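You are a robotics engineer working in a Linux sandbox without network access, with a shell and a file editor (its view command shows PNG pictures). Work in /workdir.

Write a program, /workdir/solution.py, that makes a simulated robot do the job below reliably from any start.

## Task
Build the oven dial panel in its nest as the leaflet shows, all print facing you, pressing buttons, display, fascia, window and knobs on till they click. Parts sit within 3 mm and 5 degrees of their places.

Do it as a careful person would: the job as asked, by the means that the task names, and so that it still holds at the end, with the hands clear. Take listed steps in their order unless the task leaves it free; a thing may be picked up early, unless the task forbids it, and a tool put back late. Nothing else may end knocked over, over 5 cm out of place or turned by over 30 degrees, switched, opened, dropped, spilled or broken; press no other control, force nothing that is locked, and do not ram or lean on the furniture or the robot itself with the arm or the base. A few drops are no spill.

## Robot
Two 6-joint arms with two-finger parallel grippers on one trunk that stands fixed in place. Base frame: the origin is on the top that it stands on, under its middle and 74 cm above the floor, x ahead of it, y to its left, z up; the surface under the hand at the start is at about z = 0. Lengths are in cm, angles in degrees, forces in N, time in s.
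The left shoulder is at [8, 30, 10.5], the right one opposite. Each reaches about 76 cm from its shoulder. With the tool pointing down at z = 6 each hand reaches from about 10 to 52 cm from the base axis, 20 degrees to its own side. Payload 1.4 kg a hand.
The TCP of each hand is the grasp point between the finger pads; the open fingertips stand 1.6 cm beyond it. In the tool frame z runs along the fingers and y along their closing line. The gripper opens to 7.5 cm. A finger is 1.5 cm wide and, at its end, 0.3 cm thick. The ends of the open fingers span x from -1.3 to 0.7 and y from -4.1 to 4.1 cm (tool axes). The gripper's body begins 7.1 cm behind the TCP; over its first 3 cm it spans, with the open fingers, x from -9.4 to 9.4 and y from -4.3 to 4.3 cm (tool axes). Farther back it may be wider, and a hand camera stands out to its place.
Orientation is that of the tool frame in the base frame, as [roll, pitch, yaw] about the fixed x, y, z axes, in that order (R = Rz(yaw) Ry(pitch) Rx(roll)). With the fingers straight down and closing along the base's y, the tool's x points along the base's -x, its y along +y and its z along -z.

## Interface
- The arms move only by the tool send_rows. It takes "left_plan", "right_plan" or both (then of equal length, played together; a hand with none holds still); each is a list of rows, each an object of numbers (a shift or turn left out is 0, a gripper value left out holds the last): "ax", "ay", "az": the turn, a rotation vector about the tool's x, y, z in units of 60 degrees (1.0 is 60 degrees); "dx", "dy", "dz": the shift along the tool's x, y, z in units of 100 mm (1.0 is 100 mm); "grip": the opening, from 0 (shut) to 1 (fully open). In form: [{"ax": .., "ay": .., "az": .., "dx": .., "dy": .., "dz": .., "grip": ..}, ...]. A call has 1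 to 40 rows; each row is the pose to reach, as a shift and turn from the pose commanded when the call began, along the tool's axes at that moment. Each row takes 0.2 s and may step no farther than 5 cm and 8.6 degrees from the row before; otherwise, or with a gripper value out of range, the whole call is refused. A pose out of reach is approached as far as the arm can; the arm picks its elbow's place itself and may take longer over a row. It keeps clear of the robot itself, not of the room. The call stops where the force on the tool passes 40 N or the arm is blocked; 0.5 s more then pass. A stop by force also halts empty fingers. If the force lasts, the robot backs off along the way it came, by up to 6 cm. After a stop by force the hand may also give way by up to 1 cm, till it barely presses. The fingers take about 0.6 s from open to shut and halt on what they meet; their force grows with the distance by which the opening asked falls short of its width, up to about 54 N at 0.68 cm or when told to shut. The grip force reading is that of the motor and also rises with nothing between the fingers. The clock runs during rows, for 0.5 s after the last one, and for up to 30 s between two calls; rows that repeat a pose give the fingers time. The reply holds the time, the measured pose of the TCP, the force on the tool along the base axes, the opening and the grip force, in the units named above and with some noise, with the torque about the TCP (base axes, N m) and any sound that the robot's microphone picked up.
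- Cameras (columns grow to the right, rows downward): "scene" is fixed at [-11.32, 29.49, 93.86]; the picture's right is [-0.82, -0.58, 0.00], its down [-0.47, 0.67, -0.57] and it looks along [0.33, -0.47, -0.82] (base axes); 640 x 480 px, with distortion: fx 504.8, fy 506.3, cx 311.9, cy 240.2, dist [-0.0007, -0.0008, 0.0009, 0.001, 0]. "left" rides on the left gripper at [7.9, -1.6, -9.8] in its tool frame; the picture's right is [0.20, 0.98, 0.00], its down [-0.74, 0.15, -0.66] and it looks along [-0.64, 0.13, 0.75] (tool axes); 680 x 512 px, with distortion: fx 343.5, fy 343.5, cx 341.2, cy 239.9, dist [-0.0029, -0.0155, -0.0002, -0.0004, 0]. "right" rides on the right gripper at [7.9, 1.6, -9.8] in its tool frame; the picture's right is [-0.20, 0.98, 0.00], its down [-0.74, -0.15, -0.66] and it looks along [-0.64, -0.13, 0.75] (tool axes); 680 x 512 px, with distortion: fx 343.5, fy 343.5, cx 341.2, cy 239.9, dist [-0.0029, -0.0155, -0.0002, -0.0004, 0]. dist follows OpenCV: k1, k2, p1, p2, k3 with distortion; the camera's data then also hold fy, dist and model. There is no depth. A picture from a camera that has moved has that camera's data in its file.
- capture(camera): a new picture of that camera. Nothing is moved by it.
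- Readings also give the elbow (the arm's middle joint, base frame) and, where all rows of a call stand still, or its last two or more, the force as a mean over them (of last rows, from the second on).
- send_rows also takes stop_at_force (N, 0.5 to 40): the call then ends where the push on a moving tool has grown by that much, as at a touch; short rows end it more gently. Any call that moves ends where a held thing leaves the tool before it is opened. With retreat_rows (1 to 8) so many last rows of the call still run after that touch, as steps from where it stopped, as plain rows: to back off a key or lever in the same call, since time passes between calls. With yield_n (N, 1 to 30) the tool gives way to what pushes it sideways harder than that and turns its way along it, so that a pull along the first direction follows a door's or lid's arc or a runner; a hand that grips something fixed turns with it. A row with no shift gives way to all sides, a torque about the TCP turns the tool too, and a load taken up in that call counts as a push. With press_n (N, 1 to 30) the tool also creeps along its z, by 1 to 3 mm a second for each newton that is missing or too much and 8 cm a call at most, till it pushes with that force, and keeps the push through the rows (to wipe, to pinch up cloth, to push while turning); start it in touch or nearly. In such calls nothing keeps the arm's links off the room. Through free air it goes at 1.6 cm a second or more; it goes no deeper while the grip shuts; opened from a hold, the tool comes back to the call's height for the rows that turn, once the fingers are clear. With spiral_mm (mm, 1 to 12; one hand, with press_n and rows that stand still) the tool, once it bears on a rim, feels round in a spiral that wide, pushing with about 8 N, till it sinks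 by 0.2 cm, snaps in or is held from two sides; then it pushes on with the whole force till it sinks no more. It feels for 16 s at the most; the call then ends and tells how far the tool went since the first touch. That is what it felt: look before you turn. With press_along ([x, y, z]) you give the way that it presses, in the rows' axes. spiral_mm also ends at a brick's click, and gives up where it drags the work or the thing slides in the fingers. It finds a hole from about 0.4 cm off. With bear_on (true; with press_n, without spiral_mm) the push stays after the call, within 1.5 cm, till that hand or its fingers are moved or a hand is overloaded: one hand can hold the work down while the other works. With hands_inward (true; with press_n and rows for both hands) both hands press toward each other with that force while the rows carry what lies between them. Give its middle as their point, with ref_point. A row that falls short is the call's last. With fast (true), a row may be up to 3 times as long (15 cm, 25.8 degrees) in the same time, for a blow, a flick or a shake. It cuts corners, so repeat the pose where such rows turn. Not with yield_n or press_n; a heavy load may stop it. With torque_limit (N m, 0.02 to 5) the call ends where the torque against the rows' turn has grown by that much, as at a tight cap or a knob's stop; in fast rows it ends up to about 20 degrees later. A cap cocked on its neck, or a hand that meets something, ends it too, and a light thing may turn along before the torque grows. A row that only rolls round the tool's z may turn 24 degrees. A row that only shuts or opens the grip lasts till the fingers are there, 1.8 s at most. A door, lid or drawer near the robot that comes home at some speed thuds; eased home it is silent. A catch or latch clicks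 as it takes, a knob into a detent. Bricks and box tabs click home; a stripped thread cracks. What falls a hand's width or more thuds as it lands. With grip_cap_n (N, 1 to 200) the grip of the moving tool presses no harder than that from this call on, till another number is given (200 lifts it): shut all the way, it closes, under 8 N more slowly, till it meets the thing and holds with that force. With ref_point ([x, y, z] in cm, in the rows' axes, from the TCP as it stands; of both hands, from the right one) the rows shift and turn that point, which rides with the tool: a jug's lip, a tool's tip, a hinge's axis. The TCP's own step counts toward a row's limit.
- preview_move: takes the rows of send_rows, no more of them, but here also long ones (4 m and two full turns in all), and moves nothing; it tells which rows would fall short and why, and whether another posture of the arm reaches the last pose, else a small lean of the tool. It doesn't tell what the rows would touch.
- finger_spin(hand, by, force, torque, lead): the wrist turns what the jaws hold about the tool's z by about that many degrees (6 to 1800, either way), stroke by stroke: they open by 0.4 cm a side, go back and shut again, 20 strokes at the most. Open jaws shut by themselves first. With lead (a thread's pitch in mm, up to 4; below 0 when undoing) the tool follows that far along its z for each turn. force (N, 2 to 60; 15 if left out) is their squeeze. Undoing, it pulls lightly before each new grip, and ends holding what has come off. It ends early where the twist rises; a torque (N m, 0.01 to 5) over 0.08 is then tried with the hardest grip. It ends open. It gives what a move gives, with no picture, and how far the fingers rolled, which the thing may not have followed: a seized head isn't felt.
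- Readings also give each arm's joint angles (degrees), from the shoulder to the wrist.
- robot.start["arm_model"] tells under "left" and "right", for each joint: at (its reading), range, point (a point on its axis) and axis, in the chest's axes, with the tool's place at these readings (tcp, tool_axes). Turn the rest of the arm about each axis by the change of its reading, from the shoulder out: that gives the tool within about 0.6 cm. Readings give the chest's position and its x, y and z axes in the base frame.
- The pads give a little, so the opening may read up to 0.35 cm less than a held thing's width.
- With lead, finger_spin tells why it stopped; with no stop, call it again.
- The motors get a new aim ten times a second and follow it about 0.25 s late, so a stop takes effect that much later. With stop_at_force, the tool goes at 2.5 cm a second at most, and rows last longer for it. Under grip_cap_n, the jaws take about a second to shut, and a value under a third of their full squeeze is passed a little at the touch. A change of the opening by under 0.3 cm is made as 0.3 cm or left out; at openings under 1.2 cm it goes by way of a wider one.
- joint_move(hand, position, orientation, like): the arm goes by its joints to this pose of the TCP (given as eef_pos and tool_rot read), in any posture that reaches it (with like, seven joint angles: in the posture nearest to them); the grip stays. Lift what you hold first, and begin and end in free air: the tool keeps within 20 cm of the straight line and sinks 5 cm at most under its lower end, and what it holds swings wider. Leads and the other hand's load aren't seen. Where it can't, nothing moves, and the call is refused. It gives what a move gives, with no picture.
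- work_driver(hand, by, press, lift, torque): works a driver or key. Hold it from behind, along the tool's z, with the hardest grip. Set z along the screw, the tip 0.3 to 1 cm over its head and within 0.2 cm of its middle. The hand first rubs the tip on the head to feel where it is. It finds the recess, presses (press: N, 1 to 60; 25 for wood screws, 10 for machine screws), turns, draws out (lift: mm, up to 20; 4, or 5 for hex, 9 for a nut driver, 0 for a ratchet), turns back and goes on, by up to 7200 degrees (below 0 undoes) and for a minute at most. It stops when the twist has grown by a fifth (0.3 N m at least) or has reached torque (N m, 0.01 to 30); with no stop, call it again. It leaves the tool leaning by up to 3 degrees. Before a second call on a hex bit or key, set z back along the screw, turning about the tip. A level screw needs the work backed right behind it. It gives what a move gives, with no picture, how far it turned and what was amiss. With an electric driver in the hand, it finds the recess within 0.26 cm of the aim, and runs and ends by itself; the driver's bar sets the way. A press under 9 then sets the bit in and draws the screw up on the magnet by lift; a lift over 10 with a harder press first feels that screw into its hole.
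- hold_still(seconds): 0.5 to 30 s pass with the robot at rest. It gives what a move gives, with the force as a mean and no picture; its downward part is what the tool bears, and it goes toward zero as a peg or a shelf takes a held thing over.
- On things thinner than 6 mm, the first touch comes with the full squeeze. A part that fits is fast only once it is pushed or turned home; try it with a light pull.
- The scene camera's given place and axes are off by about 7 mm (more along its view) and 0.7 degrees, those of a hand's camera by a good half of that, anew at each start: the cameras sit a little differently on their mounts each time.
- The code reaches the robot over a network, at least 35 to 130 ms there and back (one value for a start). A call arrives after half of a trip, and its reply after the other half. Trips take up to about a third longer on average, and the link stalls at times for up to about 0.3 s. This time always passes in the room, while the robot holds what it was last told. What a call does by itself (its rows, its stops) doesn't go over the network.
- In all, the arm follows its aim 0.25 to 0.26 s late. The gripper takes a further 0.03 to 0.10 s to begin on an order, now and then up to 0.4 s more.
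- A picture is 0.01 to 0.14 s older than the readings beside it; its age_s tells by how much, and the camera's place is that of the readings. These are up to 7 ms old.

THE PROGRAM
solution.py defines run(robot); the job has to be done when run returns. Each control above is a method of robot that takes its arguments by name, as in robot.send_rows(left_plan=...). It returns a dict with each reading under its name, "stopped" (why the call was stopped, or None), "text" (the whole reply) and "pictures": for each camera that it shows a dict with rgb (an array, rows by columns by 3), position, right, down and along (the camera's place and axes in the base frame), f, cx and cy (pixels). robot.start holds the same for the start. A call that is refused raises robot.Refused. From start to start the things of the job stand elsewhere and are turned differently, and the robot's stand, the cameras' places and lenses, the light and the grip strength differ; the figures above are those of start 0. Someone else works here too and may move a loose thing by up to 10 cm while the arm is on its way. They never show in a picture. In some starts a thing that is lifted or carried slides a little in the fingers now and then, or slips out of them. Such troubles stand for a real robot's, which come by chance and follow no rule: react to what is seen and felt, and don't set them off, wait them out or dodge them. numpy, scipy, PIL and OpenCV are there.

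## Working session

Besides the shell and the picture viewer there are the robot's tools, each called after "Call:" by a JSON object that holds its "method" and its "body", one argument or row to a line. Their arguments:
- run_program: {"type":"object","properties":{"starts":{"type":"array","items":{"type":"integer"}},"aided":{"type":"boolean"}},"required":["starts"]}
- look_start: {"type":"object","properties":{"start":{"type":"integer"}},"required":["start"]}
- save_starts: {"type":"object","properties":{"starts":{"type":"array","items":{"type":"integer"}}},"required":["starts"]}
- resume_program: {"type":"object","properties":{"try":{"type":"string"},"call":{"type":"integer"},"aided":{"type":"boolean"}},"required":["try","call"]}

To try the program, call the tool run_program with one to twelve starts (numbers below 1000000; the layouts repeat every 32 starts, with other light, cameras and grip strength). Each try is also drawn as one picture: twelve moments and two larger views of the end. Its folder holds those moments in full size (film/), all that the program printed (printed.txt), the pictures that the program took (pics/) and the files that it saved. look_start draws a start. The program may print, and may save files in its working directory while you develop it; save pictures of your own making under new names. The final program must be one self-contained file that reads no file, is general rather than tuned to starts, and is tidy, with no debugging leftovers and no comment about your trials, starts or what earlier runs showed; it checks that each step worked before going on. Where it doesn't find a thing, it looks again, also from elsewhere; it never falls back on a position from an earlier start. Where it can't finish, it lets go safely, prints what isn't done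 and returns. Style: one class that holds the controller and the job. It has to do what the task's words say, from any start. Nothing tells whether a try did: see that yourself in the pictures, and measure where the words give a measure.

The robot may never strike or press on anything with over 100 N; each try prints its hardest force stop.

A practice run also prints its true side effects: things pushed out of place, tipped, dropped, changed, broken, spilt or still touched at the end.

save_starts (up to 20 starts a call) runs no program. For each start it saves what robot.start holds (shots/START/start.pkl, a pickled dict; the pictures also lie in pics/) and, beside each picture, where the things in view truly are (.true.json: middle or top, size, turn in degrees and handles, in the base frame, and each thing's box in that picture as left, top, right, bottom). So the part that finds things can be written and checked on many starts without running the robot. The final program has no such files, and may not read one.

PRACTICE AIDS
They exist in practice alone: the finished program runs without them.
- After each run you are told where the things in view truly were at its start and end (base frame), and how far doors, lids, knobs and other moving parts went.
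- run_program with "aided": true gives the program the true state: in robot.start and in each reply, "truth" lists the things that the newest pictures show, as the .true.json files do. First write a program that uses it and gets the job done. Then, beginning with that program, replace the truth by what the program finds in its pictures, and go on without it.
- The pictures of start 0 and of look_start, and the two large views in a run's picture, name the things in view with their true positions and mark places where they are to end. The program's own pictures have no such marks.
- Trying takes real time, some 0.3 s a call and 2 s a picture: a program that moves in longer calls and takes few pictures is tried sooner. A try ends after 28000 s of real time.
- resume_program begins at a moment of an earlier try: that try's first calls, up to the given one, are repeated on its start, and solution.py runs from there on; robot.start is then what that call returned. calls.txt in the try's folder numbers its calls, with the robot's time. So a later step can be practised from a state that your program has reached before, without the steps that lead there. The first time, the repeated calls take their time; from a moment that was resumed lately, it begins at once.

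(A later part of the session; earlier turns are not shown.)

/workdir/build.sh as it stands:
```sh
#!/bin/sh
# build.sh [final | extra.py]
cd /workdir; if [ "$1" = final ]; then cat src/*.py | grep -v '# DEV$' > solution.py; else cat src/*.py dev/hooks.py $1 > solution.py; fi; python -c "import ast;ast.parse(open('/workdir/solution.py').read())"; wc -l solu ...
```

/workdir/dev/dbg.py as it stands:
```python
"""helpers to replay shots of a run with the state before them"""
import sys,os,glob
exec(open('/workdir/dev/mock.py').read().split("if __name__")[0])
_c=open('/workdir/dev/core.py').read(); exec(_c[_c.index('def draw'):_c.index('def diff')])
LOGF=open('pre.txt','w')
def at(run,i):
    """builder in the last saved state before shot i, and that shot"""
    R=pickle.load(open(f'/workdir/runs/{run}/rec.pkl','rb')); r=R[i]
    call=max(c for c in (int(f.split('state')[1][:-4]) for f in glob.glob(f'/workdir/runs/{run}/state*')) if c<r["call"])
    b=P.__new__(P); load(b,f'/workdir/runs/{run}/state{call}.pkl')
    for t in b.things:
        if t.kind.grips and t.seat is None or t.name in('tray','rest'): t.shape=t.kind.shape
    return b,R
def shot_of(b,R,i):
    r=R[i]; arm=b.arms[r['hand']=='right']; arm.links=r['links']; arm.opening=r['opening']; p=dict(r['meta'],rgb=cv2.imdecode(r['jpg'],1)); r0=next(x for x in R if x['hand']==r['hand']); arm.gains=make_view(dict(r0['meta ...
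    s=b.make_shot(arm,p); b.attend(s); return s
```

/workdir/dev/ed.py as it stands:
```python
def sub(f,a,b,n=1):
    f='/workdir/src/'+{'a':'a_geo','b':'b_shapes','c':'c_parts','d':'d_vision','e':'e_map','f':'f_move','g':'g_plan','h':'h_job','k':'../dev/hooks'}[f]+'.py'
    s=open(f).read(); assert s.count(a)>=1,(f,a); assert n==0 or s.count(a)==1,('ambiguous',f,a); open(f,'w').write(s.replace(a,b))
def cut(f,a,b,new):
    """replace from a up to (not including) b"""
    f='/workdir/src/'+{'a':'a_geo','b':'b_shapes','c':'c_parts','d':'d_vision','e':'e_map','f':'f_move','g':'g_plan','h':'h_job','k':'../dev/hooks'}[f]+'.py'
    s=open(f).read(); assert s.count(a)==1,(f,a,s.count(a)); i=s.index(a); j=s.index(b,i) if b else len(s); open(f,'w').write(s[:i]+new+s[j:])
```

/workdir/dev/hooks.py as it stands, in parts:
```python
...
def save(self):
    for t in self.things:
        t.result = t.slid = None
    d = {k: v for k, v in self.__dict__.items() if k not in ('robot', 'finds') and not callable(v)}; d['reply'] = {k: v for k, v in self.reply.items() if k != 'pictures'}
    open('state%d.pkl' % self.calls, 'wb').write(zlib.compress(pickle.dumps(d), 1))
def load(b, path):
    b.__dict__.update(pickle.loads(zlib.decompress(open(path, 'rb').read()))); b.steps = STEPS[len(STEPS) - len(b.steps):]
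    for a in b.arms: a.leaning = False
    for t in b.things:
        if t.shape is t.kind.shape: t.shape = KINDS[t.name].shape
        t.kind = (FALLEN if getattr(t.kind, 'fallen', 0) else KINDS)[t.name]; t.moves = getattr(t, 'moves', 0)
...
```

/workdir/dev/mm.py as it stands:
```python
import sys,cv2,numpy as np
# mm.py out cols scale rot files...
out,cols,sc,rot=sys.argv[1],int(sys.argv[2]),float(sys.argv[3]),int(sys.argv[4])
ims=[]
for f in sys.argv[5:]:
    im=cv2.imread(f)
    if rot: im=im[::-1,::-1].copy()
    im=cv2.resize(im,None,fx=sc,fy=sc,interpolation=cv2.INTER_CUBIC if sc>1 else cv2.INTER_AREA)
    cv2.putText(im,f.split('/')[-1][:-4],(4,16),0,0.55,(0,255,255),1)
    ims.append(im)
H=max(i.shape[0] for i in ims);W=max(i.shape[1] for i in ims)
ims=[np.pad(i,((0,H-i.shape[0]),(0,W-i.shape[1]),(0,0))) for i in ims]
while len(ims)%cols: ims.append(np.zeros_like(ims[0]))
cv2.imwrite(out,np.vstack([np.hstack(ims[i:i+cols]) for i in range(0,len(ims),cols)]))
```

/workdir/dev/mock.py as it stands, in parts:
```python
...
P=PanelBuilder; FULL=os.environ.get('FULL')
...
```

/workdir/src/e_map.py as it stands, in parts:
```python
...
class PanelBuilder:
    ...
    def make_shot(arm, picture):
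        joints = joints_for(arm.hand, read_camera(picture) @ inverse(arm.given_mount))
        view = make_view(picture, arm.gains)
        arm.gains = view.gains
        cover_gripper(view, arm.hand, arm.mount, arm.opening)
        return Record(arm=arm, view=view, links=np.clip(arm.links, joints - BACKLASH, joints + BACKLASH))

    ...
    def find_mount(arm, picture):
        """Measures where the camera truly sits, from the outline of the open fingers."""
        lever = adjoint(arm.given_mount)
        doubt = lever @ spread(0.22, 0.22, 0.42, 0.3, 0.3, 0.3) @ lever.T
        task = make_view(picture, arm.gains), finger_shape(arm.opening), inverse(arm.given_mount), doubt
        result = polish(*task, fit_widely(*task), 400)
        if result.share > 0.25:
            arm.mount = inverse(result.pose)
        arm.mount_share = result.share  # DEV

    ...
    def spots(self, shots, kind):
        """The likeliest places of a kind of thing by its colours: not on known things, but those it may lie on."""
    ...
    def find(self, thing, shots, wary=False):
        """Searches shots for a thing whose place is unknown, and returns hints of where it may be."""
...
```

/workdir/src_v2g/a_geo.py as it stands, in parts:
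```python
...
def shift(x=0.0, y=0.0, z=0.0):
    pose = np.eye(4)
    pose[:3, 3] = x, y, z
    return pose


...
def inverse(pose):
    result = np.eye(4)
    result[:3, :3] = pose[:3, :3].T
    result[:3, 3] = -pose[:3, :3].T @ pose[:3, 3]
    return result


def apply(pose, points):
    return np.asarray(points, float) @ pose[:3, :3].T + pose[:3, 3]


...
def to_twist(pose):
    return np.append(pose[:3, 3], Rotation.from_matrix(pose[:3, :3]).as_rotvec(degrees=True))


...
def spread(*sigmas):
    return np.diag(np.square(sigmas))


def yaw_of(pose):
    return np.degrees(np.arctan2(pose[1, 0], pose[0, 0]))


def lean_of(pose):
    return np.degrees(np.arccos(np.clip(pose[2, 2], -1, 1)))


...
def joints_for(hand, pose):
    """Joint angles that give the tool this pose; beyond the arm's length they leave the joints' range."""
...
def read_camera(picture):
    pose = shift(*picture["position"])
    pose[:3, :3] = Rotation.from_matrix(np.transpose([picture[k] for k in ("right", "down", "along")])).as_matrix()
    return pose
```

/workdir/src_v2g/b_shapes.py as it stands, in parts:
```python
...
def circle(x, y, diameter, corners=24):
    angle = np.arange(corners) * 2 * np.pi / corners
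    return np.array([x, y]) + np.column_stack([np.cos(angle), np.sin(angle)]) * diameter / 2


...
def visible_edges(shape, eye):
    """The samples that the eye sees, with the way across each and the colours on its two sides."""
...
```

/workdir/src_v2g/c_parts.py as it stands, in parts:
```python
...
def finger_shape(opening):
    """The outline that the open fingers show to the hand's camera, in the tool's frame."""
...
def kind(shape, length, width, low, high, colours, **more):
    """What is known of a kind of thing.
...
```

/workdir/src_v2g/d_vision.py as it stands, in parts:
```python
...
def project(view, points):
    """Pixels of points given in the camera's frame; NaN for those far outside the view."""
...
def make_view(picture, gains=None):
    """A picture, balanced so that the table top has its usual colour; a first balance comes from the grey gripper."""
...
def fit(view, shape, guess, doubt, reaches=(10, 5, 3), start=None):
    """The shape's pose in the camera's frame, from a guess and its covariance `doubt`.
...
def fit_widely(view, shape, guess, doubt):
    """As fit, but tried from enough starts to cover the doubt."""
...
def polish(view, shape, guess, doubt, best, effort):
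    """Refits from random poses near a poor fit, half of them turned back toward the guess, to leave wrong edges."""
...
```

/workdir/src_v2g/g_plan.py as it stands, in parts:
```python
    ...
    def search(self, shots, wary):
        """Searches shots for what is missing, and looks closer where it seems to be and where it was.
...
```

```bash
cd /workdir && sed -n 1,245p src/f_move.py; grep -n "MAX_HITCHES" dev/hooks.py | head -5; ls runs/038_start165/pics | grep png | head -60 | tr '\n' ' '
```

```text
    # ------------------------------------------------------------ moving

    def note(self, arm, reply):
        arm.joints = joints_for(arm.hand, read_tool(reply, arm.hand))
        arm.links = np.clip(arm.links, arm.joints - BACKLASH, arm.joints + BACKLASH)
        arm.opening = reply[arm.hand + "_gripper_width"]
        self.reply = reply
        self.snapped |= any(line.startswith("heard") and ("snap" in line or "click" in line)
                            for line in reply["text"].splitlines())

    def send(self, arm, rows, opening=None, may_stop=False):
        """Plays a list of joint commands, in calls that each turn the tool by less than half a turn."""
        if opening is not None:
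            arm.grip = float(np.clip(opening / 7.5, 0, 1))
        while rows:
            twists = [to_twist(inverse(arm.aim) @ tool_pose(arm.hand, q)) for q in rows[:40]]
            twists = list(takewhile(lambda twist: np.linalg.norm(twist[3:]) < 150, twists))
            batch, rows = rows[:len(twists)], rows[len(twists):]
            plan = [dict(zip(ROW_KEYS, (twist / ROW_UNITS).tolist()), grip=arm.grip) for twist in twists]
            reply = self.robot.send_rows(**{arm.hand + "_plan": plan})
            for q in batch:
                arm.links = np.clip(arm.links, q - 1.0, q + 1.0)
            self.note(arm, reply)
            stop = reply["stopped"] or next((key for key in reply if "out of reach" in key), None)
            arm.command = arm.joints if stop else batch[-1]
            arm.aim = tool_pose(arm.hand, arm.command)
            for either in self.arms:
                either.adrift |= bool(stop)
            if arm.held and (arm.opening < arm.held.squeezed - 0.45 or "left the tool" in str(stop)):
                thing, arm.held = arm.held, None
                thing.last = apply(self.tool(arm), thing.grasp[:3, 3]) * [1, 1, 0]
                raise self.mishap(thing, "the %s slipped out of the fingers")
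            leant, arm.leaning = arm.leaning, "leant on" in reply["text"]
            if stop and may_stop:
                return
            if stop or arm.leaning and not leant:
                arm.barred.append(batch[-1])
                raise Hitch("the arm met something: %s" % (stop or "it leant on it"))

    @staticmethod
    def along(postures):
        """Joint commands from the first posture through the others, in steps that a row may take."""
        rows = []
        for start, goal in zip(postures, postures[1:]):
            move = goal - start
            way = np.abs(move) @ [0.9, 0.9, 0.8, 0.42, 0.3, 0.08]
            angle = np.abs([move[0], move[1:4].sum(), move[4], move[5]]).sum()
            rows += list(np.linspace(start, goal, int(max(way / 4.0, angle / 8.0)) + 2)[1:])
        return rows

    @staticmethod
    def lead(arm, way):
        """By how much commands have to run ahead for the joints to move this way."""
        radius = np.hypot(*(joint_frames(arm.hand, arm.joints)[3][:2, 3] - SHOULDER[arm.hand][:2]))
        play = PLAY + BACKLASH + np.array([0, 0.0165 * radius, 0, 0, 0, 0]) + np.where(way > 0, *arm.slack)
        return np.sign(way) * play

    def resync(self, arm):
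        """After a stop each hand's commanded pose is known only roughly; a move by joints sets it exactly."""
        reply = self.robot.joint_move(hand=arm.hand, position=arm.aim[:3, 3].tolist(),
                                      orientation=Rotation.from_matrix(arm.aim[:3, :3]).as_euler("xyz", True).tolist(),
                                      like=self.reply[arm.hand + "_joint angles"])
        self.note(arm, reply)
        arm.adrift = False

    def steer(self, arm, path, moving):
        """Moves some joints along a path. One that falls short gets more lead next time, one that overshoots less."""
        move = path[-1] - arm.links
        rows = [np.where(moving, links + self.lead(arm, move), arm.joints) for links in path]
        self.send(arm, self.along([arm.command, *rows, rows[-1]]))
        short = moving * np.sign(move) * (path[-1] + np.sign(move) * BACKLASH - arm.joints)
        arm.slack = np.clip(arm.slack + np.array([move > 0, move < 0]) * np.clip(0.6 * short, -0.2, 0.3), -0.4, 0.8)

    def glide(self, arm, goal, step=0.6):
        """Moves the tool along a straight line."""
        start = self.tool(arm)
        twist = to_twist(inverse(start) @ goal)
        count = int(max(np.linalg.norm(twist[:3]) / step, np.linalg.norm(twist[3:]) / 4)) + 1
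        path = [self.links_for(arm, start @ to_pose(twist * (i + 1) / count), -1.0) for i in range(count)]
        if any(links is None for links in path):
            raise Hitch("a straight move is out of reach")
        self.steer(arm, path, abs(path[-1] - arm.links) > 0.1)

    def settle(self, arm, goal, point, half_length, tolerance):
        """Brings a point of the tool to its place by small moves of as few joints as will do; returns their number."""
        weights = np.array([1, 1, 0.5, 0.04, 0.04, max(0.02, np.radians(half_length))])
        for moves in range(8):
            frames = self.frames(arm, arm.links)
            at = apply(frames[-1], point)
            error = weights * np.append(apply(goal, point) - at, to_twist(goal @ inverse(frames[-1]))[3:])
            if np.linalg.norm(error) < tolerance:
                break
            slope, options = weights[:, None] * (adjoint(shift(*-at)) @ joint_twists(frames)), []
            for moving in map(np.array, list(product((False, True), repeat=6))[1:]):
                move = np.linalg.lstsq(slope * moving, error, rcond=1e-6)[0]
                left = np.sum((slope @ move - error) ** 2) + np.sum((0.09 * slope * moving) ** 2)
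                options.append((left, move, moving))
            _, move, moving = min(options, key=lambda option: option[0])
            self.steer(arm, [arm.links + move], moving)
        return moves

    def push(self, arm, goal, point, force, rubs=()):
        """Commands a pose of the tool, and beyond it as far as gives a downward force at a point of the tool.

        Each of the `rubs` adds a force along x and y and a torque (N m) about z, for one row.
        """
        links = self.posture(arm, goal)
        frames = self.frames(arm, links)
        slope = adjoint(shift(*-apply(frames[-1], point))) @ joint_twists(frames)
        loads = np.array([(x, y, -force, 0, 0, torque) for x, y, torque in ((0, 0, 0), *rubs, (0, 0, 0))])
        beyond = np.hstack([np.degrees(loads[:, :3] / 100), loads[:, 3:]]) @ slope / STIFFNESS
        commands = [links + some + self.lead(arm, some) * np.minimum(abs(some), 1) for some in beyond]
        self.send(arm, self.along([*np.linspace(arm.command, commands[0], 4), *commands[1:], commands[-1]]),
                  may_stop=True)

    def ease(self, arm):
        """Takes the push off. What remains of it bends the arm a little."""
        self.send(arm, self.along([*np.linspace(arm.command, arm.joints, 4), arm.joints]))
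        self.send(arm, [arm.joints] * 2)
        self.doubt[arm.drift, arm.drift] += DRIFT / 3

    def set_fingers(self, arm, opening):
        self.send(arm, [arm.command] * 4, opening)

    @staticmethod
    def hand_points(opening):
        """Points on the outside of the gripper and its camera, in the tool's frame."""
        finger = np.array([[0.33, 0.03, 1.6], [0.33, 0.2, 1.55], [-0.75, 0.03, 1.2], [-0.75, 0.25, 1.2],
                           [0.7, 0.03, 1.35], [0.7, 0.38, 0.95], [0, 0.38, 0.95], [0.7, 0.55, 0], [-0.2, 0.55, 0],
                           [-1.3, 0.3, 0.6], [-1.9, 0.03, -0.1], [-1.9, 0.4, -0.1], [0.7, 0.76, -1.25],
                           [-3, 0.3, -1.25], [0.7, 1.6, -3.2], [-4.1, 0.3, -2.5], [-5.15, 0.3, -3.7], [-6.6, 0.3, -5.2],
                           [0.7, 2.4, -5.2], [-8, 2.4, -6.6], [-3, 2.4, -6.6]])
        finger[:, 1] += opening / 2
        body = [*product((-9.4, -4, 1), (-4.6, 0, 4.6), (-7.1,)), *product((6.5, 9.5), (-4, 4), (-8.3,)),
                *product((11,), (-4, 4), (-10.1,)), *product((-9.4, -1), (-3, 3), (-13, -18))]
        return np.vstack([finger, finger * [1, -1, 1], body])

    def arm_points(self, arm, links, points):
        """Where points of the tool, and those of the wrist and the forearm, are in a posture."""
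        frames = self.frames(arm, links)
        return np.vstack([apply(frames[-1], points), apply(frames[3], WRIST_POINTS), apply(frames[2], FOREARM_POINTS)])

    @staticmethod
    def outline_points(kind):
        """Points round the foot of a thing, in its own frame."""
        if kind.round:
            return np.column_stack([circle(0, 0, kind.width, 8), np.full(8, kind.low)])
        xs = np.linspace(-kind.length / 2, kind.length / 2, int(kind.length / 2) + 2)
        return np.array(list(product(xs, (-kind.width / 2, 0, kind.width / 2), (kind.low,))))

    def obstacles(self, *but):
        """The solids that are in the way, and points round the foot and the top of each thing."""
        solids, rims = list(FIXTURES), [-99 * Z]
        for thing in self.known(*but):
            foot = self.outline_points(thing.kind)
            solids += moved(plain(thing.kind.body), thing.pose).solids
            rims += [apply(thing.pose, rim) for rim in (foot, foot + (thing.kind.high - thing.kind.low) * Z)]
        return Record(solids=solids, rims=np.vstack(rims))

    @staticmethod
    def body_room(tool, obstacles):
        """The least distance of the gripper's body from the things, of which thin ones may pass between its points."""
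        return distances(apply(inverse(tool), obstacles.rims), HAND_BODY).min()

    def clearance(self, arm, links, points, obstacles):
        """The least distance of the arm, with these points of its tool, from the table and the obstacles."""
        points, body = self.arm_points(arm, links, points), self.body_room(self.tool(arm, links), obstacles)
        return min(distances(points, obstacles.solids).min(), points[:, 2].min(), body)

    @staticmethod
    def elbow_room(arm, tool):
        """How much nearer the hand may come to either shoulder before the robot holds it off."""
        gaps = []
        for hand, shoulder in SHOULDER.items():
            point, radius, top = ((0, 0, -8), 12.6, 16) if hand == arm.hand else ((-4.4, 0, -10), 17.0, 45)
            x, y, z = apply(tool, point) - [*shoulder[:2], top]
            gaps.append(np.linalg.norm([x, y, max(z, 0)]) - radius)
        return min(gaps)

    def raised(self, arm, links, height, up=Z):
        """A posture with the tool higher; where that is out of reach, drawn in or less high."""
        pose = self.tool(arm, links)
        inward = unit(np.append(SHOULDER[arm.hand][:2] - pose[:2, 3], 0))
        options = (self.links_for(arm, shift(*(share * height * (up + back * inward))) @ pose, 0.0)
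                   for share, back in product((1, 0.6), (0, 0.25, 0.5, 1, 2)))
        return next((option for option in options if option is not None), links)

    def rise(self, arm, height):
        up = Z if arm.held else upward(self.tool(arm))
        self.glide(arm, self.tool(arm, self.raised(arm, arm.links, height, up)))

    def routes(self, arm, start, goal, clear):
        """Postures to pass on the way from one to another: direct, higher, and then by ever wider detours."""
        yield []
        for height in (1.5, 3, 5, 7):
            yield [self.raised(arm, start, height), self.raised(arm, goal, height)]
        chance = np.random.default_rng(0)
        low, high = np.maximum(JOINT_LOW + 3, [-180, -30, 25, -90, -90, -180]), np.minimum(JOINT_HIGH - 3, 140)
        for width in np.linspace(0.2, 1.5, 400):
            up, down = (self.raised(arm, q, chance.uniform(1, 7)) for q in (start, goal))
            shares = np.sort(chance.uniform(0, 1, (chance.integers(1, 3), 1)), 0)
            noise = width * (chance.normal(0, 1, (len(shares), 6)) * [10, 20, 20, 12, 12, 40] - [0, 20, 0, 0, 0, 0])
            noise[:, 3] -= noise[:, 1] + noise[:, 2]
            vias = np.clip(up + shares * (down - up) + noise, low, high)
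            if all(map(clear, vias)):
                yield [up, *vias, down]

    def travel(self, arm, goal, opening=None):
        """Goes to a posture by the first route that keeps clear of everything."""
        for other in self.arms:
            if other is not arm and not other.parked:
                self.park(other)
        if arm.adrift:
            self.resync(arm)
        points = self.hand_points(arm.opening if opening is None else max(opening, arm.opening))
        if arm.held:
            load = np.vstack([self.outline_points(arm.held.kind), box_corners(arm.held.kind)])
            points = np.vstack([points, apply(arm.held.grasp, load)])
        obstacles, start, best = self.obstacles(), arm.command, (-np.inf, None)
        obstacles.solids += LOW_THINGS
        ends = np.array([self.tool(arm, q)[:3, 3] for q in (start, goal)])
        tight = np.array([self.clearance(arm, q, points, obstacles) for q in (start, goal)])
        for route in self.routes(arm, start, goal, lambda q: self.clearance(arm, q, points, obstacles) > 3):
            rows = self.along([start, *np.repeat([*route, goal], 2, 0)])
            poses = np.array([self.tool(arm, q) for q in rows])
            needed = np.minimum(3, (tight - 0.4 + np.linalg.norm(poses[:, None, :3, 3] - ends, axis=2) / 5).min(1))
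            spare = min(self.clearance(arm, q, points, obstacles) - gap for q, gap in zip(rows, needed))
            room = [self.elbow_room(arm, pose) for pose in poses]
            spare = min(spare, min(room) - min(0, room[0], room[-1]) + 0.5)
            best = max(best, (spare, rows), key=lambda option: option[0])
            if spare > 0:
                break
        if best[0] < -1.5:
            raise Hitch("no clear route")
        arm.parked, arm.slack = False, arm.slack / 2
        self.spare = best[0]  # DEV
        self.send(arm, best[1] + [goal], opening)

    def park(self, arm):
        side = 1 if arm.hand == "left" else -1
        others = [other for other in self.arms if other is not arm]
        was, others[0].parked = others[0].parked, True
        self.travel(arm, np.array([40.0 * side, -10, 88, 85, 0, 0]))
        arm.parked, others[0].parked = True, was
59:    if len([n for n in NOTES if n.startswith('H:')]) >= MAX_HITCHES: raise RuntimeError('hitches')
96:MAX_HITCHES = 7
000_left.png 000_right.png 000_scene.png 003_left.png 005_left.png 007_left.png 010_left.png 012_left.png 018_right.png 020_right.png 022_right.png 025_right.png 027_right.png 034_right.png 037_right.png 048_right.png 052_right.png 054_right.png 058_right.png 070_right.png 073_right.png 075_right.png 082_right.png 086_right.png 100_right.png 103_right.png 105_right.png 111_right.png 114_right.png 128_right.png 131_right.png 133_right.png 140_right.png 143_right.png 157_right.png 159_right.png 162_right.png 167_right.png 170_right.png 174_right.png 188_right.png 191_left.png 196_left.png 198_left.png 200_left.png 203_left.png 205_left.png 209_right.png 212_right.png 214_right.png 216_right.png 218_right.png 223_left.png 225_left.png 227_left.png 228_left.png 232_left.png 234_left.png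 236_left.png 238_left.png 
```

Call:
{"method": "save_starts", "body": {
  "starts": [160,165]
}}

```text
shots/160: start.pkl, pics/000_scene.true.json, pics/000_right.true.json, pics/000_left.true.json
shots/165: start.pkl, pics/000_scene.true.json, pics/000_right.true.json, pics/000_left.true.json
```

```bash
cd /workdir && ./build.sh && cat > /tmp/t5.py <<'E'
exec(open('/workdir/dev/dbg.py').read())
import json,glob,sys
from PIL import Image
def pic(f):
    m=json.load(open(f[:-4]+'.json')); m['rgb']=np.array(Image.open(f).convert('RGB')); return m
def mk(n,upto,run='038'):
    S=pickle.load(open(f'/workdir/shots/{n}/start.pkl','rb')); b=P(Record(start=S)); 
    for arm in b.arms: b.find_mount(arm,S['pictures'][arm.hand]); print('mount',arm.mount_share)
    return b,[f for f in sorted(glob.glob(f'/workdir/runs/{run}_start{n}/pics/*.png')) if 0<int(f.split('/')[-1][:3])<=upto]
def shot(b,f):
    arm=b.arms['right' in f]; p=pic(f); arm.opening=0; arm.links=joints_for(arm.hand,read_camera(p)@inverse(arm.given_mount)); s=b.make_shot(arm,p); s.f=f.split('/')[-1]; return s
def show(b):
    for t in b.things: print(t.name, None if t.pose is None else (np.round(t.pose[:3,3],1),round(yaw_of(t.pose)),round(lean_of(t.pose))),end='; ')
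    print()
E
cat > /tmp/t6.py <<'E'
exec(open('/tmp/t5.py').read())
b,F=mk(165,27); shots=[shot(b,f) for f in F]; b.look_closer=lambda p,backs:print('closer',np.round(p,1))
b.search(shots,True); show(b)
t=b.board; t.pose=None
for c,pose,s in b.spots(shots,t.kind): print('spot %.2f'%c,np.round(pose[:3,3],1),round(yaw_of(pose)),s.f)
b.find(t,shots,False)
for f in b.finds: print(f.sure,'%.2f c%.2f s%.2f'%(f.rank,f.colour,f.share),np.round(f.at,1),f.shot.f)
print(t.kind.raised,t.kind.leans,t.kind.lies_on,t.kind.askew)
E
cd dev; export OMP_NUM_THREADS=1 OPENBLAS_NUM_THREADS=1; time python /tmp/t6.py; cd ../runs/038_start165/pics; python /workdir/dev/mm.py /workdir/view/a.png 3 0.7 0 005_left.png 007_left.png 010_left.png 191_left.png 223_left.png 225_left.png; ls | grep png | sed -n 60,200p | tr '\n' ' '
```

```text
1975 solution.py
mount 0.2554338507215796
mount 0.6985458365099627
238_left.png 240_left.png 245_right.png 247_right.png 249_right.png 251_right.png 253_right.png 258_right.png 261_left.png 266_left.png 268_left.png 270_left.png 272_left.png 274_left.png 278_right.png 281_right.png 283_right.png 285_right.png 287_right.png 292_left.png 296_left.png 298_left.png 300_left.png 302_left.png 304_left.png 309_right.png 311_right.png 313_right.png 315_right.png 317_right.png 322_left.png 324_left.png 328_right.png 331_left.png 333_left.png 335_left.png 337_left.png 339_left.png 341_left.png 345_right.png 347_right.png 349_right.png 351_right.png 353_right.png 355_right.png 359_left.png 361_left.png 364_left.png 367_left.png 369_left.png 371_left.png 373_left.png 376_left.png 378_left.png 380_left.png 383_right.png 385_right.png 387_right.png 389_right.png 391_right.png 393_right.png 395_right.png 399_left.png 401_left.png 405_left.png 407_left.png 409_left.png 411_left.png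 413_left.png 417_right.png 419_right.png 421_right.png 423_right.png 425_right.png 430_left.png 432_left.png 437_left.png 439_left.png 441_left.png 443_left.png 445_left.png 447_left.png 450_right.png 452_right.png 454_right.png 456_right.png 458_right.png 460_right.png 464_left.png 466_left.png 468_left.png 472_left.png 474_left.png 476_left.png 478_left.png 480_left.png 482_left.png 484_left.png 487_right.png 489_right.png 491_right.png 493_right.png 495_right.png 497_right.png 499_right.png 503_left.png 505_left.png 507_left.png 511_left.png 513_left.png 515_left.png 517_left.png 519_left.png 523_right.png 525_right.png 527_right.png 529_right.png 531_right.png 535_left.png 538_left.png 541_left.png 543_left.png 545_left.png 547_left.png 549_left.png 551_left.png 554_right.png 556_right.png 558_right.png 560_right.png 562_right.png 564_right.png 568_left.png 570_left.png 573_left.png 575_left.png 577_left.png 579_left.png 581_left.png 583_left.png 585_left.png Traceback (most recent call last):
  File "/tmp/t6.py", line 2, in <module>
    b,F=mk(165,27); shots=[shot(b,f) for f in F]; b.look_closer=lambda p,backs:print('closer',np.round(p,1))
                           ~~~~^^^^^
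  File "<string>", line 11, in shot
  File "/workdir/solution.py", line 1880, in g
    if after: after(self, r, c, *a, **k)
              ~~~~~^^^^^^^^^^^^^^^^^^^^^
  File "/workdir/solution.py", line 1891, in a_shot
    r.i = len(REC); REC.append(dict(hand=arm.hand, jpg=cv2.imencode('.jpg', picture['rgb'], [1, 95])[1], meta={k: v for k, v in picture.items() if k != 'rgb'}, opening=arm.opening, mount=arm.mount, fits=[], cam=self.camera(r), call=self.calls, links=r.links))
                                                                                                                                                                                                                                        ^^^^^^^^^^
AttributeError: 'PanelBuilder' object has no attribute 'calls'

real	0m2.177s
user	0m1.972s
sys	0m0.110s
```

```bash
cd /workdir && sed -i "s/b=P(Record(start=S)); /b=P(Record(start=S)); b.calls=0; b.robot.calls=0/" /tmp/t5.py && cat > /tmp/t7.py <<'E'
exec(open('/tmp/t5.py').read())
S=pickle.load(open('/workdir/shots/165/start.pkl','rb')); b=P(Record(start=S)); arm=b.arms[0]; p=S['pictures']['left']; ims=[p['rgb']]
b.find_mount(arm,p); print(arm.mount_share,to_twist(inverse(arm.given_mount)@arm.mount),arm.gains)
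v=make_view(p,arm.gains); sh=finger_shape(arm.opening); im=p['rgb'].copy(); pose=inverse(arm.mount)
for x,y in project(v,apply(pose,visible_edges(sh,inverse(pose)[:3,3]).points)): cv2.circle(im,(int(x),int(y)),1,(255,0,0),-1)
Image.fromarray(np.vstack([np.hstack([p['rgb'],im]),np.hstack([pic('/workdir/runs/038_start165/pics/%s_left.png'%k)['rgb'] for k in ('005','191')])])).save('/workdir/view/a.png')
E
cd dev; export OMP_NUM_THREADS=1 OPENBLAS_NUM_THREADS=1; python /tmp/t7.py;  time python /tmp/t6.py; grep -n "def finger_shape" -A22 ../src/*.py
```

```text
0.2554338507215796 [ 0.5  -0.03 -0.01 -0.2   0.28  0.02] [1.19 1.22 1.26]
mount 0.2554338507215796
mount 0.6985458365099627
../src/c_parts.py:103:def finger_shape(opening):
../src/c_parts.py-104-    """The outline that the open fingers show to the hand's camera, in the tool's frame."""
../src/c_parts.py-105-    corners = np.array([[0.666, 2.387, -5.158], [0.667, 0.756, -1.253], [0.651, 0.379, 0.939], [0.333, 0.031, 1.606],
../src/c_parts.py-106-                        [-0.737, -0.038, 1.182], [-5.124, 0.239, -3.679], [0.696, 0.01, 1.366], [0.696, 0.13, 1.366]])
../src/c_parts.py-107-    edges = []
../src/c_parts.py-108-    for side, (i, count) in product((1, -1), ((0, 30), (1, 16), (3, 6), (4, 40), (6, 4))):
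../src/c_parts.py-109-        start, end, inside = (np.array([*corners[i:i + 2], (-0.5, 0.6, -4)]) + [0, opening / 2, 0]) * [1, side, 1]
../src/c_parts.py-110-        start, end = start + (end - start) * 0.08, end + (start - end) * 0.08
../src/c_parts.py-111-        normal = unit(np.cross(end - start, inside - start))
../src/c_parts.py-112-        edges.append(edge(start, end, [normal, -normal], [inside] * 2, [BLACK] * 2, GREY,
../src/c_parts.py-113-                          spacing=np.linalg.norm(end - start) / count))
../src/c_parts.py-114-    return Record(edges=np.vstack(edges), solids=[])
../src/c_parts.py-115-
../src/c_parts.py-116-
../src/c_parts.py-117-def tipped(angle, width, height):
../src/c_parts.py-118-    """The stance of a box that is turned about its length; its frame is at its top."""
../src/c_parts.py-119-    across, up = abs(turn(X, angle)[2, 1:3])
../src/c_parts.py-120-    return shift(z=(width * across + height * up) / 2) @ turn(X, angle) @ shift(z=height / 2)
../src/c_parts.py-121-
../src/c_parts.py-122-
../src/c_parts.py-123-def grips(width, depth, yaws=(0, 180), at=(0.0, 0.0, 0.0), cost=0.0, tilts=(0, 15, 30, 42), rolls=(0,), swings=(0,),
../src/c_parts.py-124-          lying=np.eye(4), onto=()):
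../src/c_parts.py-125-    """Ways to hold a thing with the fingertips `depth` below the point `at`, tilted about their closing line.Traceback (most recent call last):
  File "/tmp/t6.py", line 3, in <module>
    b.search(shots,True); show(b)
    ~~~~~~~~^^^^^^^^^^^^
  File "/workdir/solution.py", line 1438, in search
    hints = self.find(thing, shots, wary and thing is not self.nest)
  File "/workdir/solution.py", line 1096, in find
    self.accept(finds[0].shot, thing, finds[0].result)
    ~~~~~~~~~~~^^^^^^^^^^^^^^^^^^^^^^^^^^^^^^^^^^^^^^^
  File "/workdir/solution.py", line 1880, in g
    if after: after(self, r, c, *a, **k)
              ~~~~~^^^^^^^^^^^^^^^^^^^^^
  File "/workdir/solution.py", line 1905, in a_accept
    if not self.surveying: log('      #%d accept %s s%.2f n%d' % (shot.i, t.name, result.share, result.count), t.pose[:3, 3], 'yaw %.1f lean %.1f' % (yaw_of(t.pose), lean_of(t.pose)), 'FALLEN' * t.kind.fallen)
           ^^^^^^^^^^^^^^
AttributeError: 'PanelBuilder' object has no attribute 'surveying'. Did you mean: 'survey'?

real	0m4.227s
user	0m4.148s
sys	0m0.067s
```

View /workdir/view/a.png

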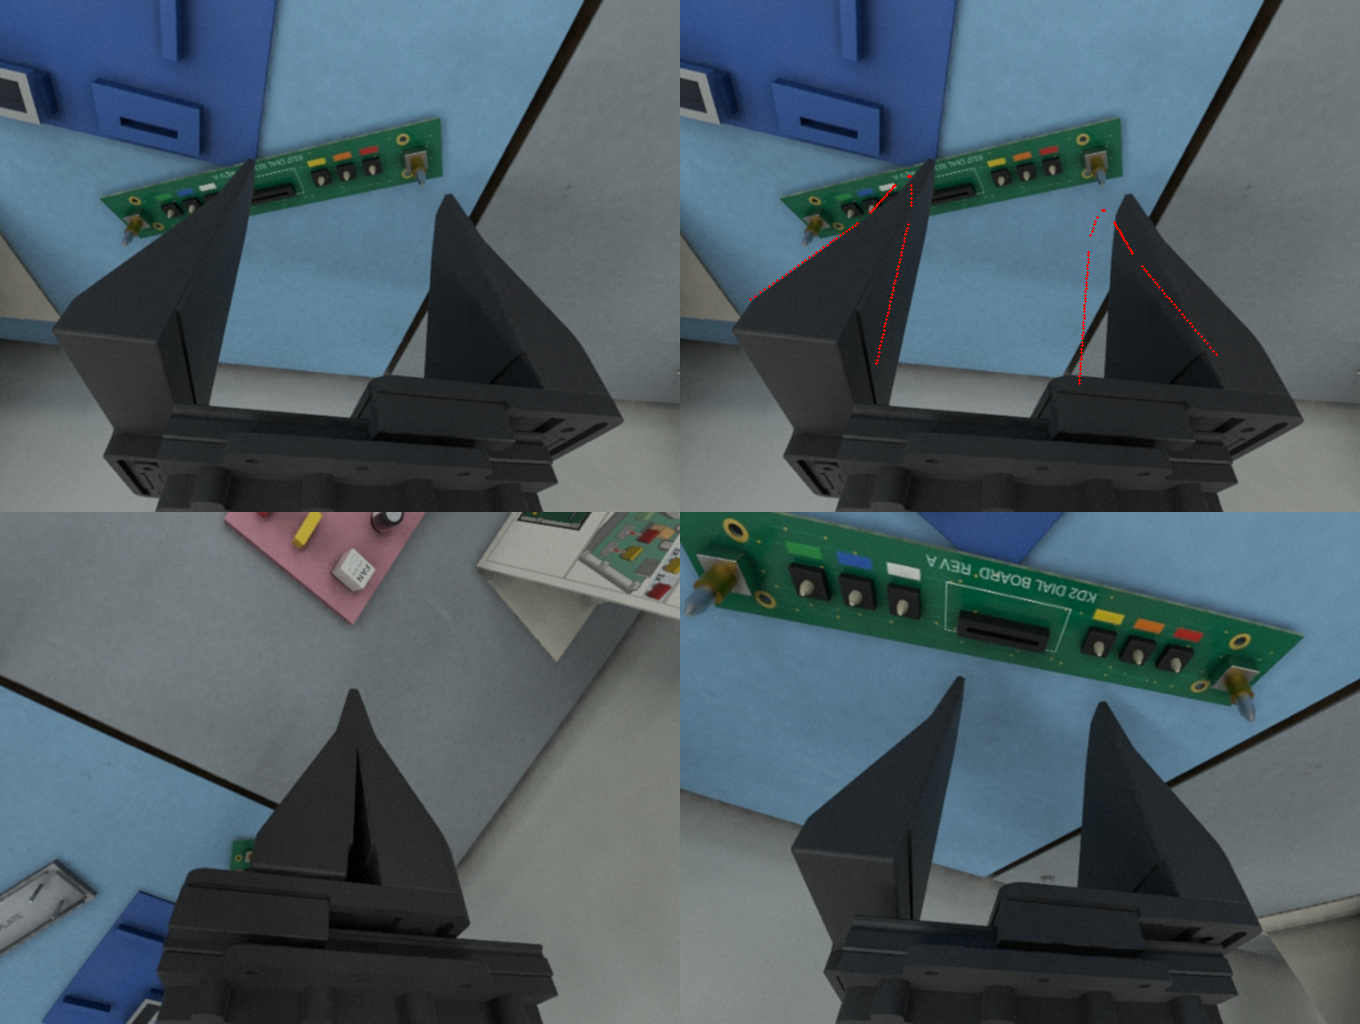

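```bash
cd /workdir/dev && cat > /tmp/e1.py <<'E'
from ed import *
sub('e','''        doubt = lever @ spread(0.22, 0.22, 0.42, 0.3, 0.3, 0.3) @ lever.T
        task = make_view(picture, arm.gains), finger_shape(arm.opening), inverse(arm.given_mount), doubt
        result = polish(*task, fit_widely(*task), 400)
''','''        doubt = lever @ spread(0.3, 0.3, 0.5, 0.3, 0.3, 0.3) @ lever.T
        task = make_view(picture, arm.gains), finger_shape(arm.opening), inverse(arm.given_mount), doubt
        across = np.linspace(-1.6, 1.6, 9)
        fits = [fit(*task, (12, 6, 3), shift(*error) @ task[2]) for error in product(across, across, (-1.2, 0, 1.2))]
        result = polish(*task, max(fits, key=lambda one: one.merit), 400)
''')
E
python - <<E
exec(open('/tmp/e1.py').read())
E
cd .. && ./build.sh && sed -i "s/b.calls=0; /b.calls=0; b.surveying=True; /" /tmp/t5.py && cat > /tmp/t8.py <<'E'
exec(open('/tmp/t5.py').read())
k=int(sys.argv[1]); rng=np.random.default_rng(k)
for n in (['165','149','53','160','47','1007']+[str(i) for i in range(0,14)])[k::2]:
    S=pickle.load(open(f'/workdir/shots/{n}/start.pkl','rb')); b=P(Record(start=S)); out=n
    for arm in b.arms:
        p=S['pictures'][arm.hand]; t=time.time(); b.find_mount(arm,p); ref=arm.mount; g=arm.given_mount
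        out+=' | %s s%.2f %s %.1fs'%(arm.hand[0],arm.mount_share,np.round(to_twist(inverse(g)@ref)[:3],2),time.time()-t)
        arm.given_mount=ref@shift(*rng.uniform(-1,1,3)*[1.5,1.5,1.8]); b.find_mount(arm,p); out+=' off s%.2f %.2f'%(arm.mount_share,np.linalg.norm((arm.mount-ref)[:3,3]))
    print(out,flush=True)
E
cd dev; export OMP_NUM_THREADS=1 OPENBLAS_NUM_THREADS=1; (python /tmp/t8.py 0 & python /tmp/t8.py 1; wait)
```

```text
1977 solution.py
149 | l s0.93 [ 0.24 -0.18 -0.02] 1.6s off s0.93 0.02 | r s0.73 [-0.14 -0.27 -0.99] 1.7s off s0.73 0.06
165 | l s0.71 [-0.34  0.53  0.18] 1.8s off s0.72 0.04 | r s0.70 [-0.02  0.09 -0.73] 1.8s off s0.70 0.08
160 | l s0.85 [ 0.52 -0.05  0.52] 1.6s off s0.86 0.05 | r s0.85 [0.28 0.2  0.28] 1.6s off s0.85 0.05
53 | l s0.94 [-0.06 -0.49  0.05] 1.7s off s0.94 0.01 | r s0.76 [ 0.47 -0.01  0.78] 1.7s off s0.76 0.02
1007 | l s0.91 [-0.33 -0.34  0.82] 1.6s off s0.91 0.01 | r s0.69 [ 0.09 -0.26 -0.19] 1.8s off s0.70 0.02
47 | l s0.93 [-0.28  0.39  0.45] 1.6s off s0.92 0.03 | r s0.67 [-0.09  0.2  -0.47] 1.8s off s0.67 0.06
1 | l s0.85 [ 0.49 -0.16 -0.61] 1.6s off s0.87 0.06 | r s0.77 [ 0.01 -0.32 -0.14] 1.8s off s0.77 0.01
0 | l s0.87 [ 0.17 -0.09  0.52] 1.7s off s0.87 0.03 | r s0.85 [ 0.12  0.14 -0.41] 1.8s off s0.85 0.05
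3 | l s0.82 [ 0.04  0.1  -0.1 ] 1.8s off s0.81 0.03 | r s0.97 [ 0.15 -0.12 -0.01] 1.8s off s0.97 0.03
2 | l s0.85 [ 0.02 -0.19  0.71] 1.8s off s0.86 0.02 | r s0.76 [-0.15  0.25 -0.42] 1.9s off s0.76 0.04
5 | l s0.80 [ 0.18 -0.25 -0.03] 1.8s off s0.80 0.02 | r s0.73 [-0.12  0.24 -0.18] 2.0s off s0.73 0.02
4 | l s0.96 [-0.41 -0.48 -0.89] 1.9s off s0.96 0.03 | r s0.97 [ 0.24  0.03 -0.45] 1.8s off s0.97 0.01
7 | l s0.85 [-0.24  0.23 -0.07] 1.7s off s0.86 0.08 | r s0.82 [ 0.25 -0.27 -0.42] 1.7s off s0.82 0.05
6 | l s0.97 [-0.05  0.    0.47] 1.7s off s0.97 0.02 | r s0.82 [-0.11  0.02 -0.39] 1.8s off s0.82 0.01
9 | l s0.92 [-0.1   0.19 -0.24] 1.7s off s0.92 0.01 | r s0.92 [ 0.2   0.24 -0.49] 1.7s off s0.92 0.01
8 | l s0.91 [-0.12 -0.19  0.21] 1.7s off s0.91 0.02 | r s0.97 [-0.16  0.21  0.07] 1.7s off s0.97 0.01
11 | l s0.92 [ 0.25 -0.2  -0.2 ] 1.7s off s0.92 0.04 | r s0.91 [-0.23 -0.07 -0.55] 1.6s off s0.91 0.03
10 | l s0.94 [ 0.23  0.48 -0.41] 1.7s off s0.94 0.04 | r s0.84 [ 0.41 -0.16 -0.27] 1.7s off s0.83 0.02
13 | l s0.92 [ 0.11 -0.33  0.28] 1.6s off s0.92 0.03 | r s0.76 [ 0.18  0.43 -0.33] 1.7s off s0.76 0.02
12 | l s0.88 [-0.16 -0.23 -0.11] 1.7s off s0.89 0.02 | r s0.95 [-0.1   0.15 -0.48] 1.7s off s0.96 0.03
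```

```bash
cd /workdir && sed -i 's/spread(0.3, 0.3, 0.5, 0.3, 0.3, 0.3) @ lever.T/spread(0.23, 0.23, 0.44, 0.3, 0.3, 0.3) @ lever.T/' src/e_map.py && echo "MAX_HITCHES = 2" > /tmp/x_h2.py && ./build.sh /tmp/x_h2.py; cd dev; export OMP_NUM_THREADS=1 OPENBLAS_NUM_THREADS=1; cat > /tmp/t9.py <<'E'
exec(open('/tmp/t5.py').read())
b,F=mk(160,28); print([f[-13:] for f in F]); shots=[shot(b,f) for f in F]; b.look_closer=lambda p,backs:print('closer',np.round(p,1))
b.search(shots,True); show(b)
E
(python /tmp/t6.py > /tmp/o6 2>&1 & python /tmp/t9.py > /tmp/o9 2>&1; wait); cat /tmp/o6 /tmp/o9; grep -n '"plate"' -A12 ../src/c_parts.py | head -50; sed -n 123,140p ../src/c_parts.py
```

```text
1978 solution.py
mount 0.7133176923715625
mount 0.7078390554769874
nest (array([ 28.7, -20.5,   0.8]), -90, 0); leaflet (array([ 58.2, -18.3,  12.9]), -87, 60); tray (array([ 29. , -51.6,   0.4]), -88, 0); rest (array([38.6, 13.6,  0.3]), -95, 0); plate (array([21.3, 12.9, -0. ]), 63, 0); fascia (array([ 41.9, -47.3,   3.3]), -86, 0); board (array([46.8, 24.9,  0.4]), -65, 7); window (array([42. ,  8.8,  1.8]), -95, 0); display (array([ 41.2, -19.5,   1.3]), 69, 21); knob (array([ 31.5, -61.5,   2.2]), 0, 0); knob (array([ 31.3, -56.9,   2.2]), 0, 0); red (array([ 26. , -53.5,   2.2]), 0, 0); orange (array([ 25.7, -41.6,   2.2]), 0, 0); yellow (array([ 26.3, -61.5,   2.2]), 0, 0); white (array([ 25.9, -49.5,   2.2]), 0, 0); blue (array([ 26.2, -57.7,   2.2]), 0, 0); green (array([ 25.8, -45.6,   2.2]), 0, 0); spacer (array([ 30.9, -41.4,   2.2]), 0, 0); spacer (array([ 31.3, -52.7,   2.2]), 0, 0); spacer (array([ 31. , -45.2,   2.2]), 0, 0); spacer (array([ 31.2, -48.9,   2.2]), 0, 0); 
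spot 0.65 [46.5 25.   1.1] -65 027_right.png
spot 0.62 [47.9 22.7  1.1] -65 010_left.png
spot 0.56 [50.2 17.6  1.1] -65 010_left.png
spot 0.54 [48.8 20.4  1.1] -65 027_right.png
spot 0.49 [45.6 27.3  1.1] -65 010_left.png
spot 0.48 [44.7 29.6  1.1] -65 027_right.png
spot 0.31 [46.1 26.4  1.1] -70 007_left.png
spot 0.28 [44.2 31.4  1.1] -65 007_left.png
spot 0.28 [41.9 36.5  1.1] -65 007_left.png
True 2.39 c0.65 s0.66 [46.5 25.   1.1] 027_right.png
True 2.31 c0.62 s0.67 [47.9 22.7  1.1] 010_left.png
True 1.97 c0.54 s0.66 [48.8 20.4  1.1] 027_right.png
True 1.86 c0.49 s0.67 [45.6 27.3  1.1] 010_left.png
True 1.74 c0.48 s0.66 [44.7 29.6  1.1] 027_right.png
False 0.61 c0.56 s0.36 [50.2 17.6  1.1] 010_left.png
(0.9, 0.8) (7.0, 3.0) ('nest', 'tray', 'rest', 'plate', 'fascia') None
mount 0.8455495054991417
mount 0.8475846074884499
['/003_left.png', '/005_left.png', '/007_left.png', '/010_left.png', '/012_left.png', '018_right.png', '020_right.png', '023_right.png', '025_right.png', '027_right.png']
closer [ 26.4 -57.9   2.1]
closer [28.  42.5  2.1]
closer [ 50.7 -81.2   2.1]
closer [ 26.4 -57.9   2.1]
closer [28.  42.5  2.1]
closer [ 50.7 -81.2   2.1]
closer [ 23.8 -42.6   2.1]
nest (array([ 28.6, -20.3,   0.8]), -90, 0); leaflet (array([ 58.1, -17.3,  12.9]), -90, 60); tray (array([ 23. , -53.2,   0.4]), -81, 0); rest (array([41.5, 13.9,  0.3]), -93, 0); plate (array([14.8,  2.5, -0. ]), -72, 0); fascia (array([ 40.4, -49.9,   3.3]), 97, 0); board (array([38.5, 14.2,  1.6]), -93, 1); window (array([45. ,  9.3,  1.8]), -93, 0); display (array([58.2,  9.9,  1.3]), -84, 19); knob None; knob None; red (array([ 20.6, -55.5,   2.2]), 0, 0); orange (array([ 18.8, -43.5,   2.2]), 0, 0); yellow (array([ 21.9, -63.4,   2.2]), 0, 0); white (array([ 19.9, -51.5,   2.2]), 0, 0); blue (array([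 21.2, -59.5,   2.2]), 0, 0); green (array([ 19.4, -47.5,   2.2]), 0, 0); spacer (array([ 25.1, -50.3,   2.2]), 0, 0); spacer (array([ 25.7, -54.1,   2.2]), 0, 0); spacer (array([ 24.5, -46.5,   2.2]), 0, 0); spacer None; 
190:    "plate": kind(plate_shape((150, 175, 192)), 26.0, 5.8, 0.0, 2.8, [GREY], keyed=True, face=0.5, raised=(0.0, 0.3),
191-                  leans=(2.0, 1.0), entry=1.0, carried=plate_shape((175, 185, 192)), fitted=plate_shape(),
192-                  grips=[g for x in (0, -4, 4) for g in grips(5.8, 0.0, at=(x, 0, 0.2), cost=abs(x) / 3)]),
193-    "fascia": kind(fascia_shape(SHAFTS + SWITCHES), 26.0, 5.8, -3.3, 0.0, [BLACK, (45, 50, 55)], keyed=True, face=-1.5,
194-                   raised=(0.0, 0.3), leans=(2.0, 1.0), entry=0.65, clicks=True, opening=(5.0, 2.2),
195-                   rubbed=True, fitted=fascia_shape(), body=bulk(0, 0, 26, 5.8, -3.3, 0),
196-                   upsets=[tipped(angle, 5.8, 3.3) for angle in (90, 180, 270)], rescues=fascia_rescues(),
197-                   grips=[g for x in (0, -4, 4) for g in grips(5.8, 1.9, at=(x, 0, 0), cost=abs(x) / 2)]
198-                   + grips(5.8, 1.8, rolls=(9, 16))),
199-    "board": kind(board_shape(), 24.8, 4.6, -0.16, 3.2, [GREEN, (70, 112, 95)], keyed=True, raised=(0.9, 0.8),
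200:                  leans=(7.0, 3.0), flat=False, lies_on=GROUND + ("plate", "fascia"), entry=0.7,
201-                  grips=grips(3.8, 0.5, (90, 270), SOCKET) + grips(0.9, 0.5, (0, 180), SOCKET, 1.0)),
202-    "window": kind(window_shape(), 5.8, 3.0, -0.9, 0.0, [GREY, LIGHT], core=(4.67, 1.87, [BLACK, (35, 42, 60)]),
203-                   raised=(0.8, 0.5), leans=(3.0, 2.0), lies_on=GROUND, entry=0.4, tight=0.15, clicks=True,
204-                   grips=grips(3.0, 0.45) + grips(5.8, 0.45, (90, 270), cost=1.0)),
205-    "display": kind(display_shape(), 5.0, 2.2, -1.4, 0.0, [BLACK, DARK], core=(3.85, 1.25, [DARK, GREY, LIGHT]),
206-                    askew=dict(colours=[BLACK, DARK, GREY, LIGHT, WHITE], core=None, face=-0.5), keyed=True,
207-                    raised=(0.1, 0.5), leans=(20.0, 6.0), lies_on=GROUND, entry=0.6, tight=0.6, clicks=True,
208-                    stances=[shift(z=z) @ turn(X, lean) for z, lean in ((1.26, 20), (1.4, 0), (1.4, 35), (1.6, -20))],
209-                    upsets=[tipped(angle, 2.2, 0.89) for angle in (90, 180, 270)],
210-                    grips=grips(2.2, 0.65) + grips(2.2, 0.8, rolls=(10, 20))
211-                    + grips(5.0, 0.7, (90, 270), cost=0.5, tilts=(0, 15, 30, 42, 48, 53, 57, 62, 72),
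212-                            swings=(0, 8, 15))),
--
243:    ("plate", "nest", (0, 0, 0)), *(("spacer", "nest", (x, y, 2.1)) for x, y in POSTS), ("board", "nest", (0, 0, 2.26)),
244-    *((name, "board", (x, 0, 4.48)) for name, x in zip(BUTTON_COLOURS, SWITCHES)), ("display", "board", (0, 0, 3.71)),
245-    ("fascia", "nest", (0, 0, 4.1)), ("window", "nest", (0, 0, 4.8)),
246-    *(("knob", "board", (x, 0, 6.0)) for x in SHAFTS))]
def grips(width, depth, yaws=(0, 180), at=(0.0, 0.0, 0.0), cost=0.0, tilts=(0, 15, 30, 42), rolls=(0,), swings=(0,),
          lying=np.eye(4), onto=()):
    """Ways to hold a thing with the fingertips `depth` below the point `at`, tilted about their closing line.

    A grip whose closing line is skew, by a roll or a swing, reaches farther but only serves to move the thing.
    One for a thing that has turned over is given for it `lying` so, and serves to tip it `onto` a better stance.
    """
    def pose(yaw, roll, tilt):
        turned = turn(Z, yaw) @ turn(X, roll) @ turn(Y, -tilt) @ DOWN
        return inverse(lying) @ shift(*at) @ shift(z=0.45 - depth) @ turned @ shift(z=-1.15)

    angles = (sorted({*some, *np.negative(some)}) for some in (tilts, rolls, swings))
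    return [Record(pose=pose(yaw + swing, roll, tilt), shut=pose(yaw + swing / 2, roll / 2, tilt), width=width,
                   skew=np.hypot(roll, swing), onto=onto, seats=abs(tilt) <= 15 and not (roll or swing or onto),
                   tilt=abs(tilt),  # DEV
                   cost=cost + (min(abs(tilt), 45) / 20) ** 2 + np.hypot(roll, swing) / 3)
            for yaw, tilt, roll, swing in product(yaws, *angles)]
```

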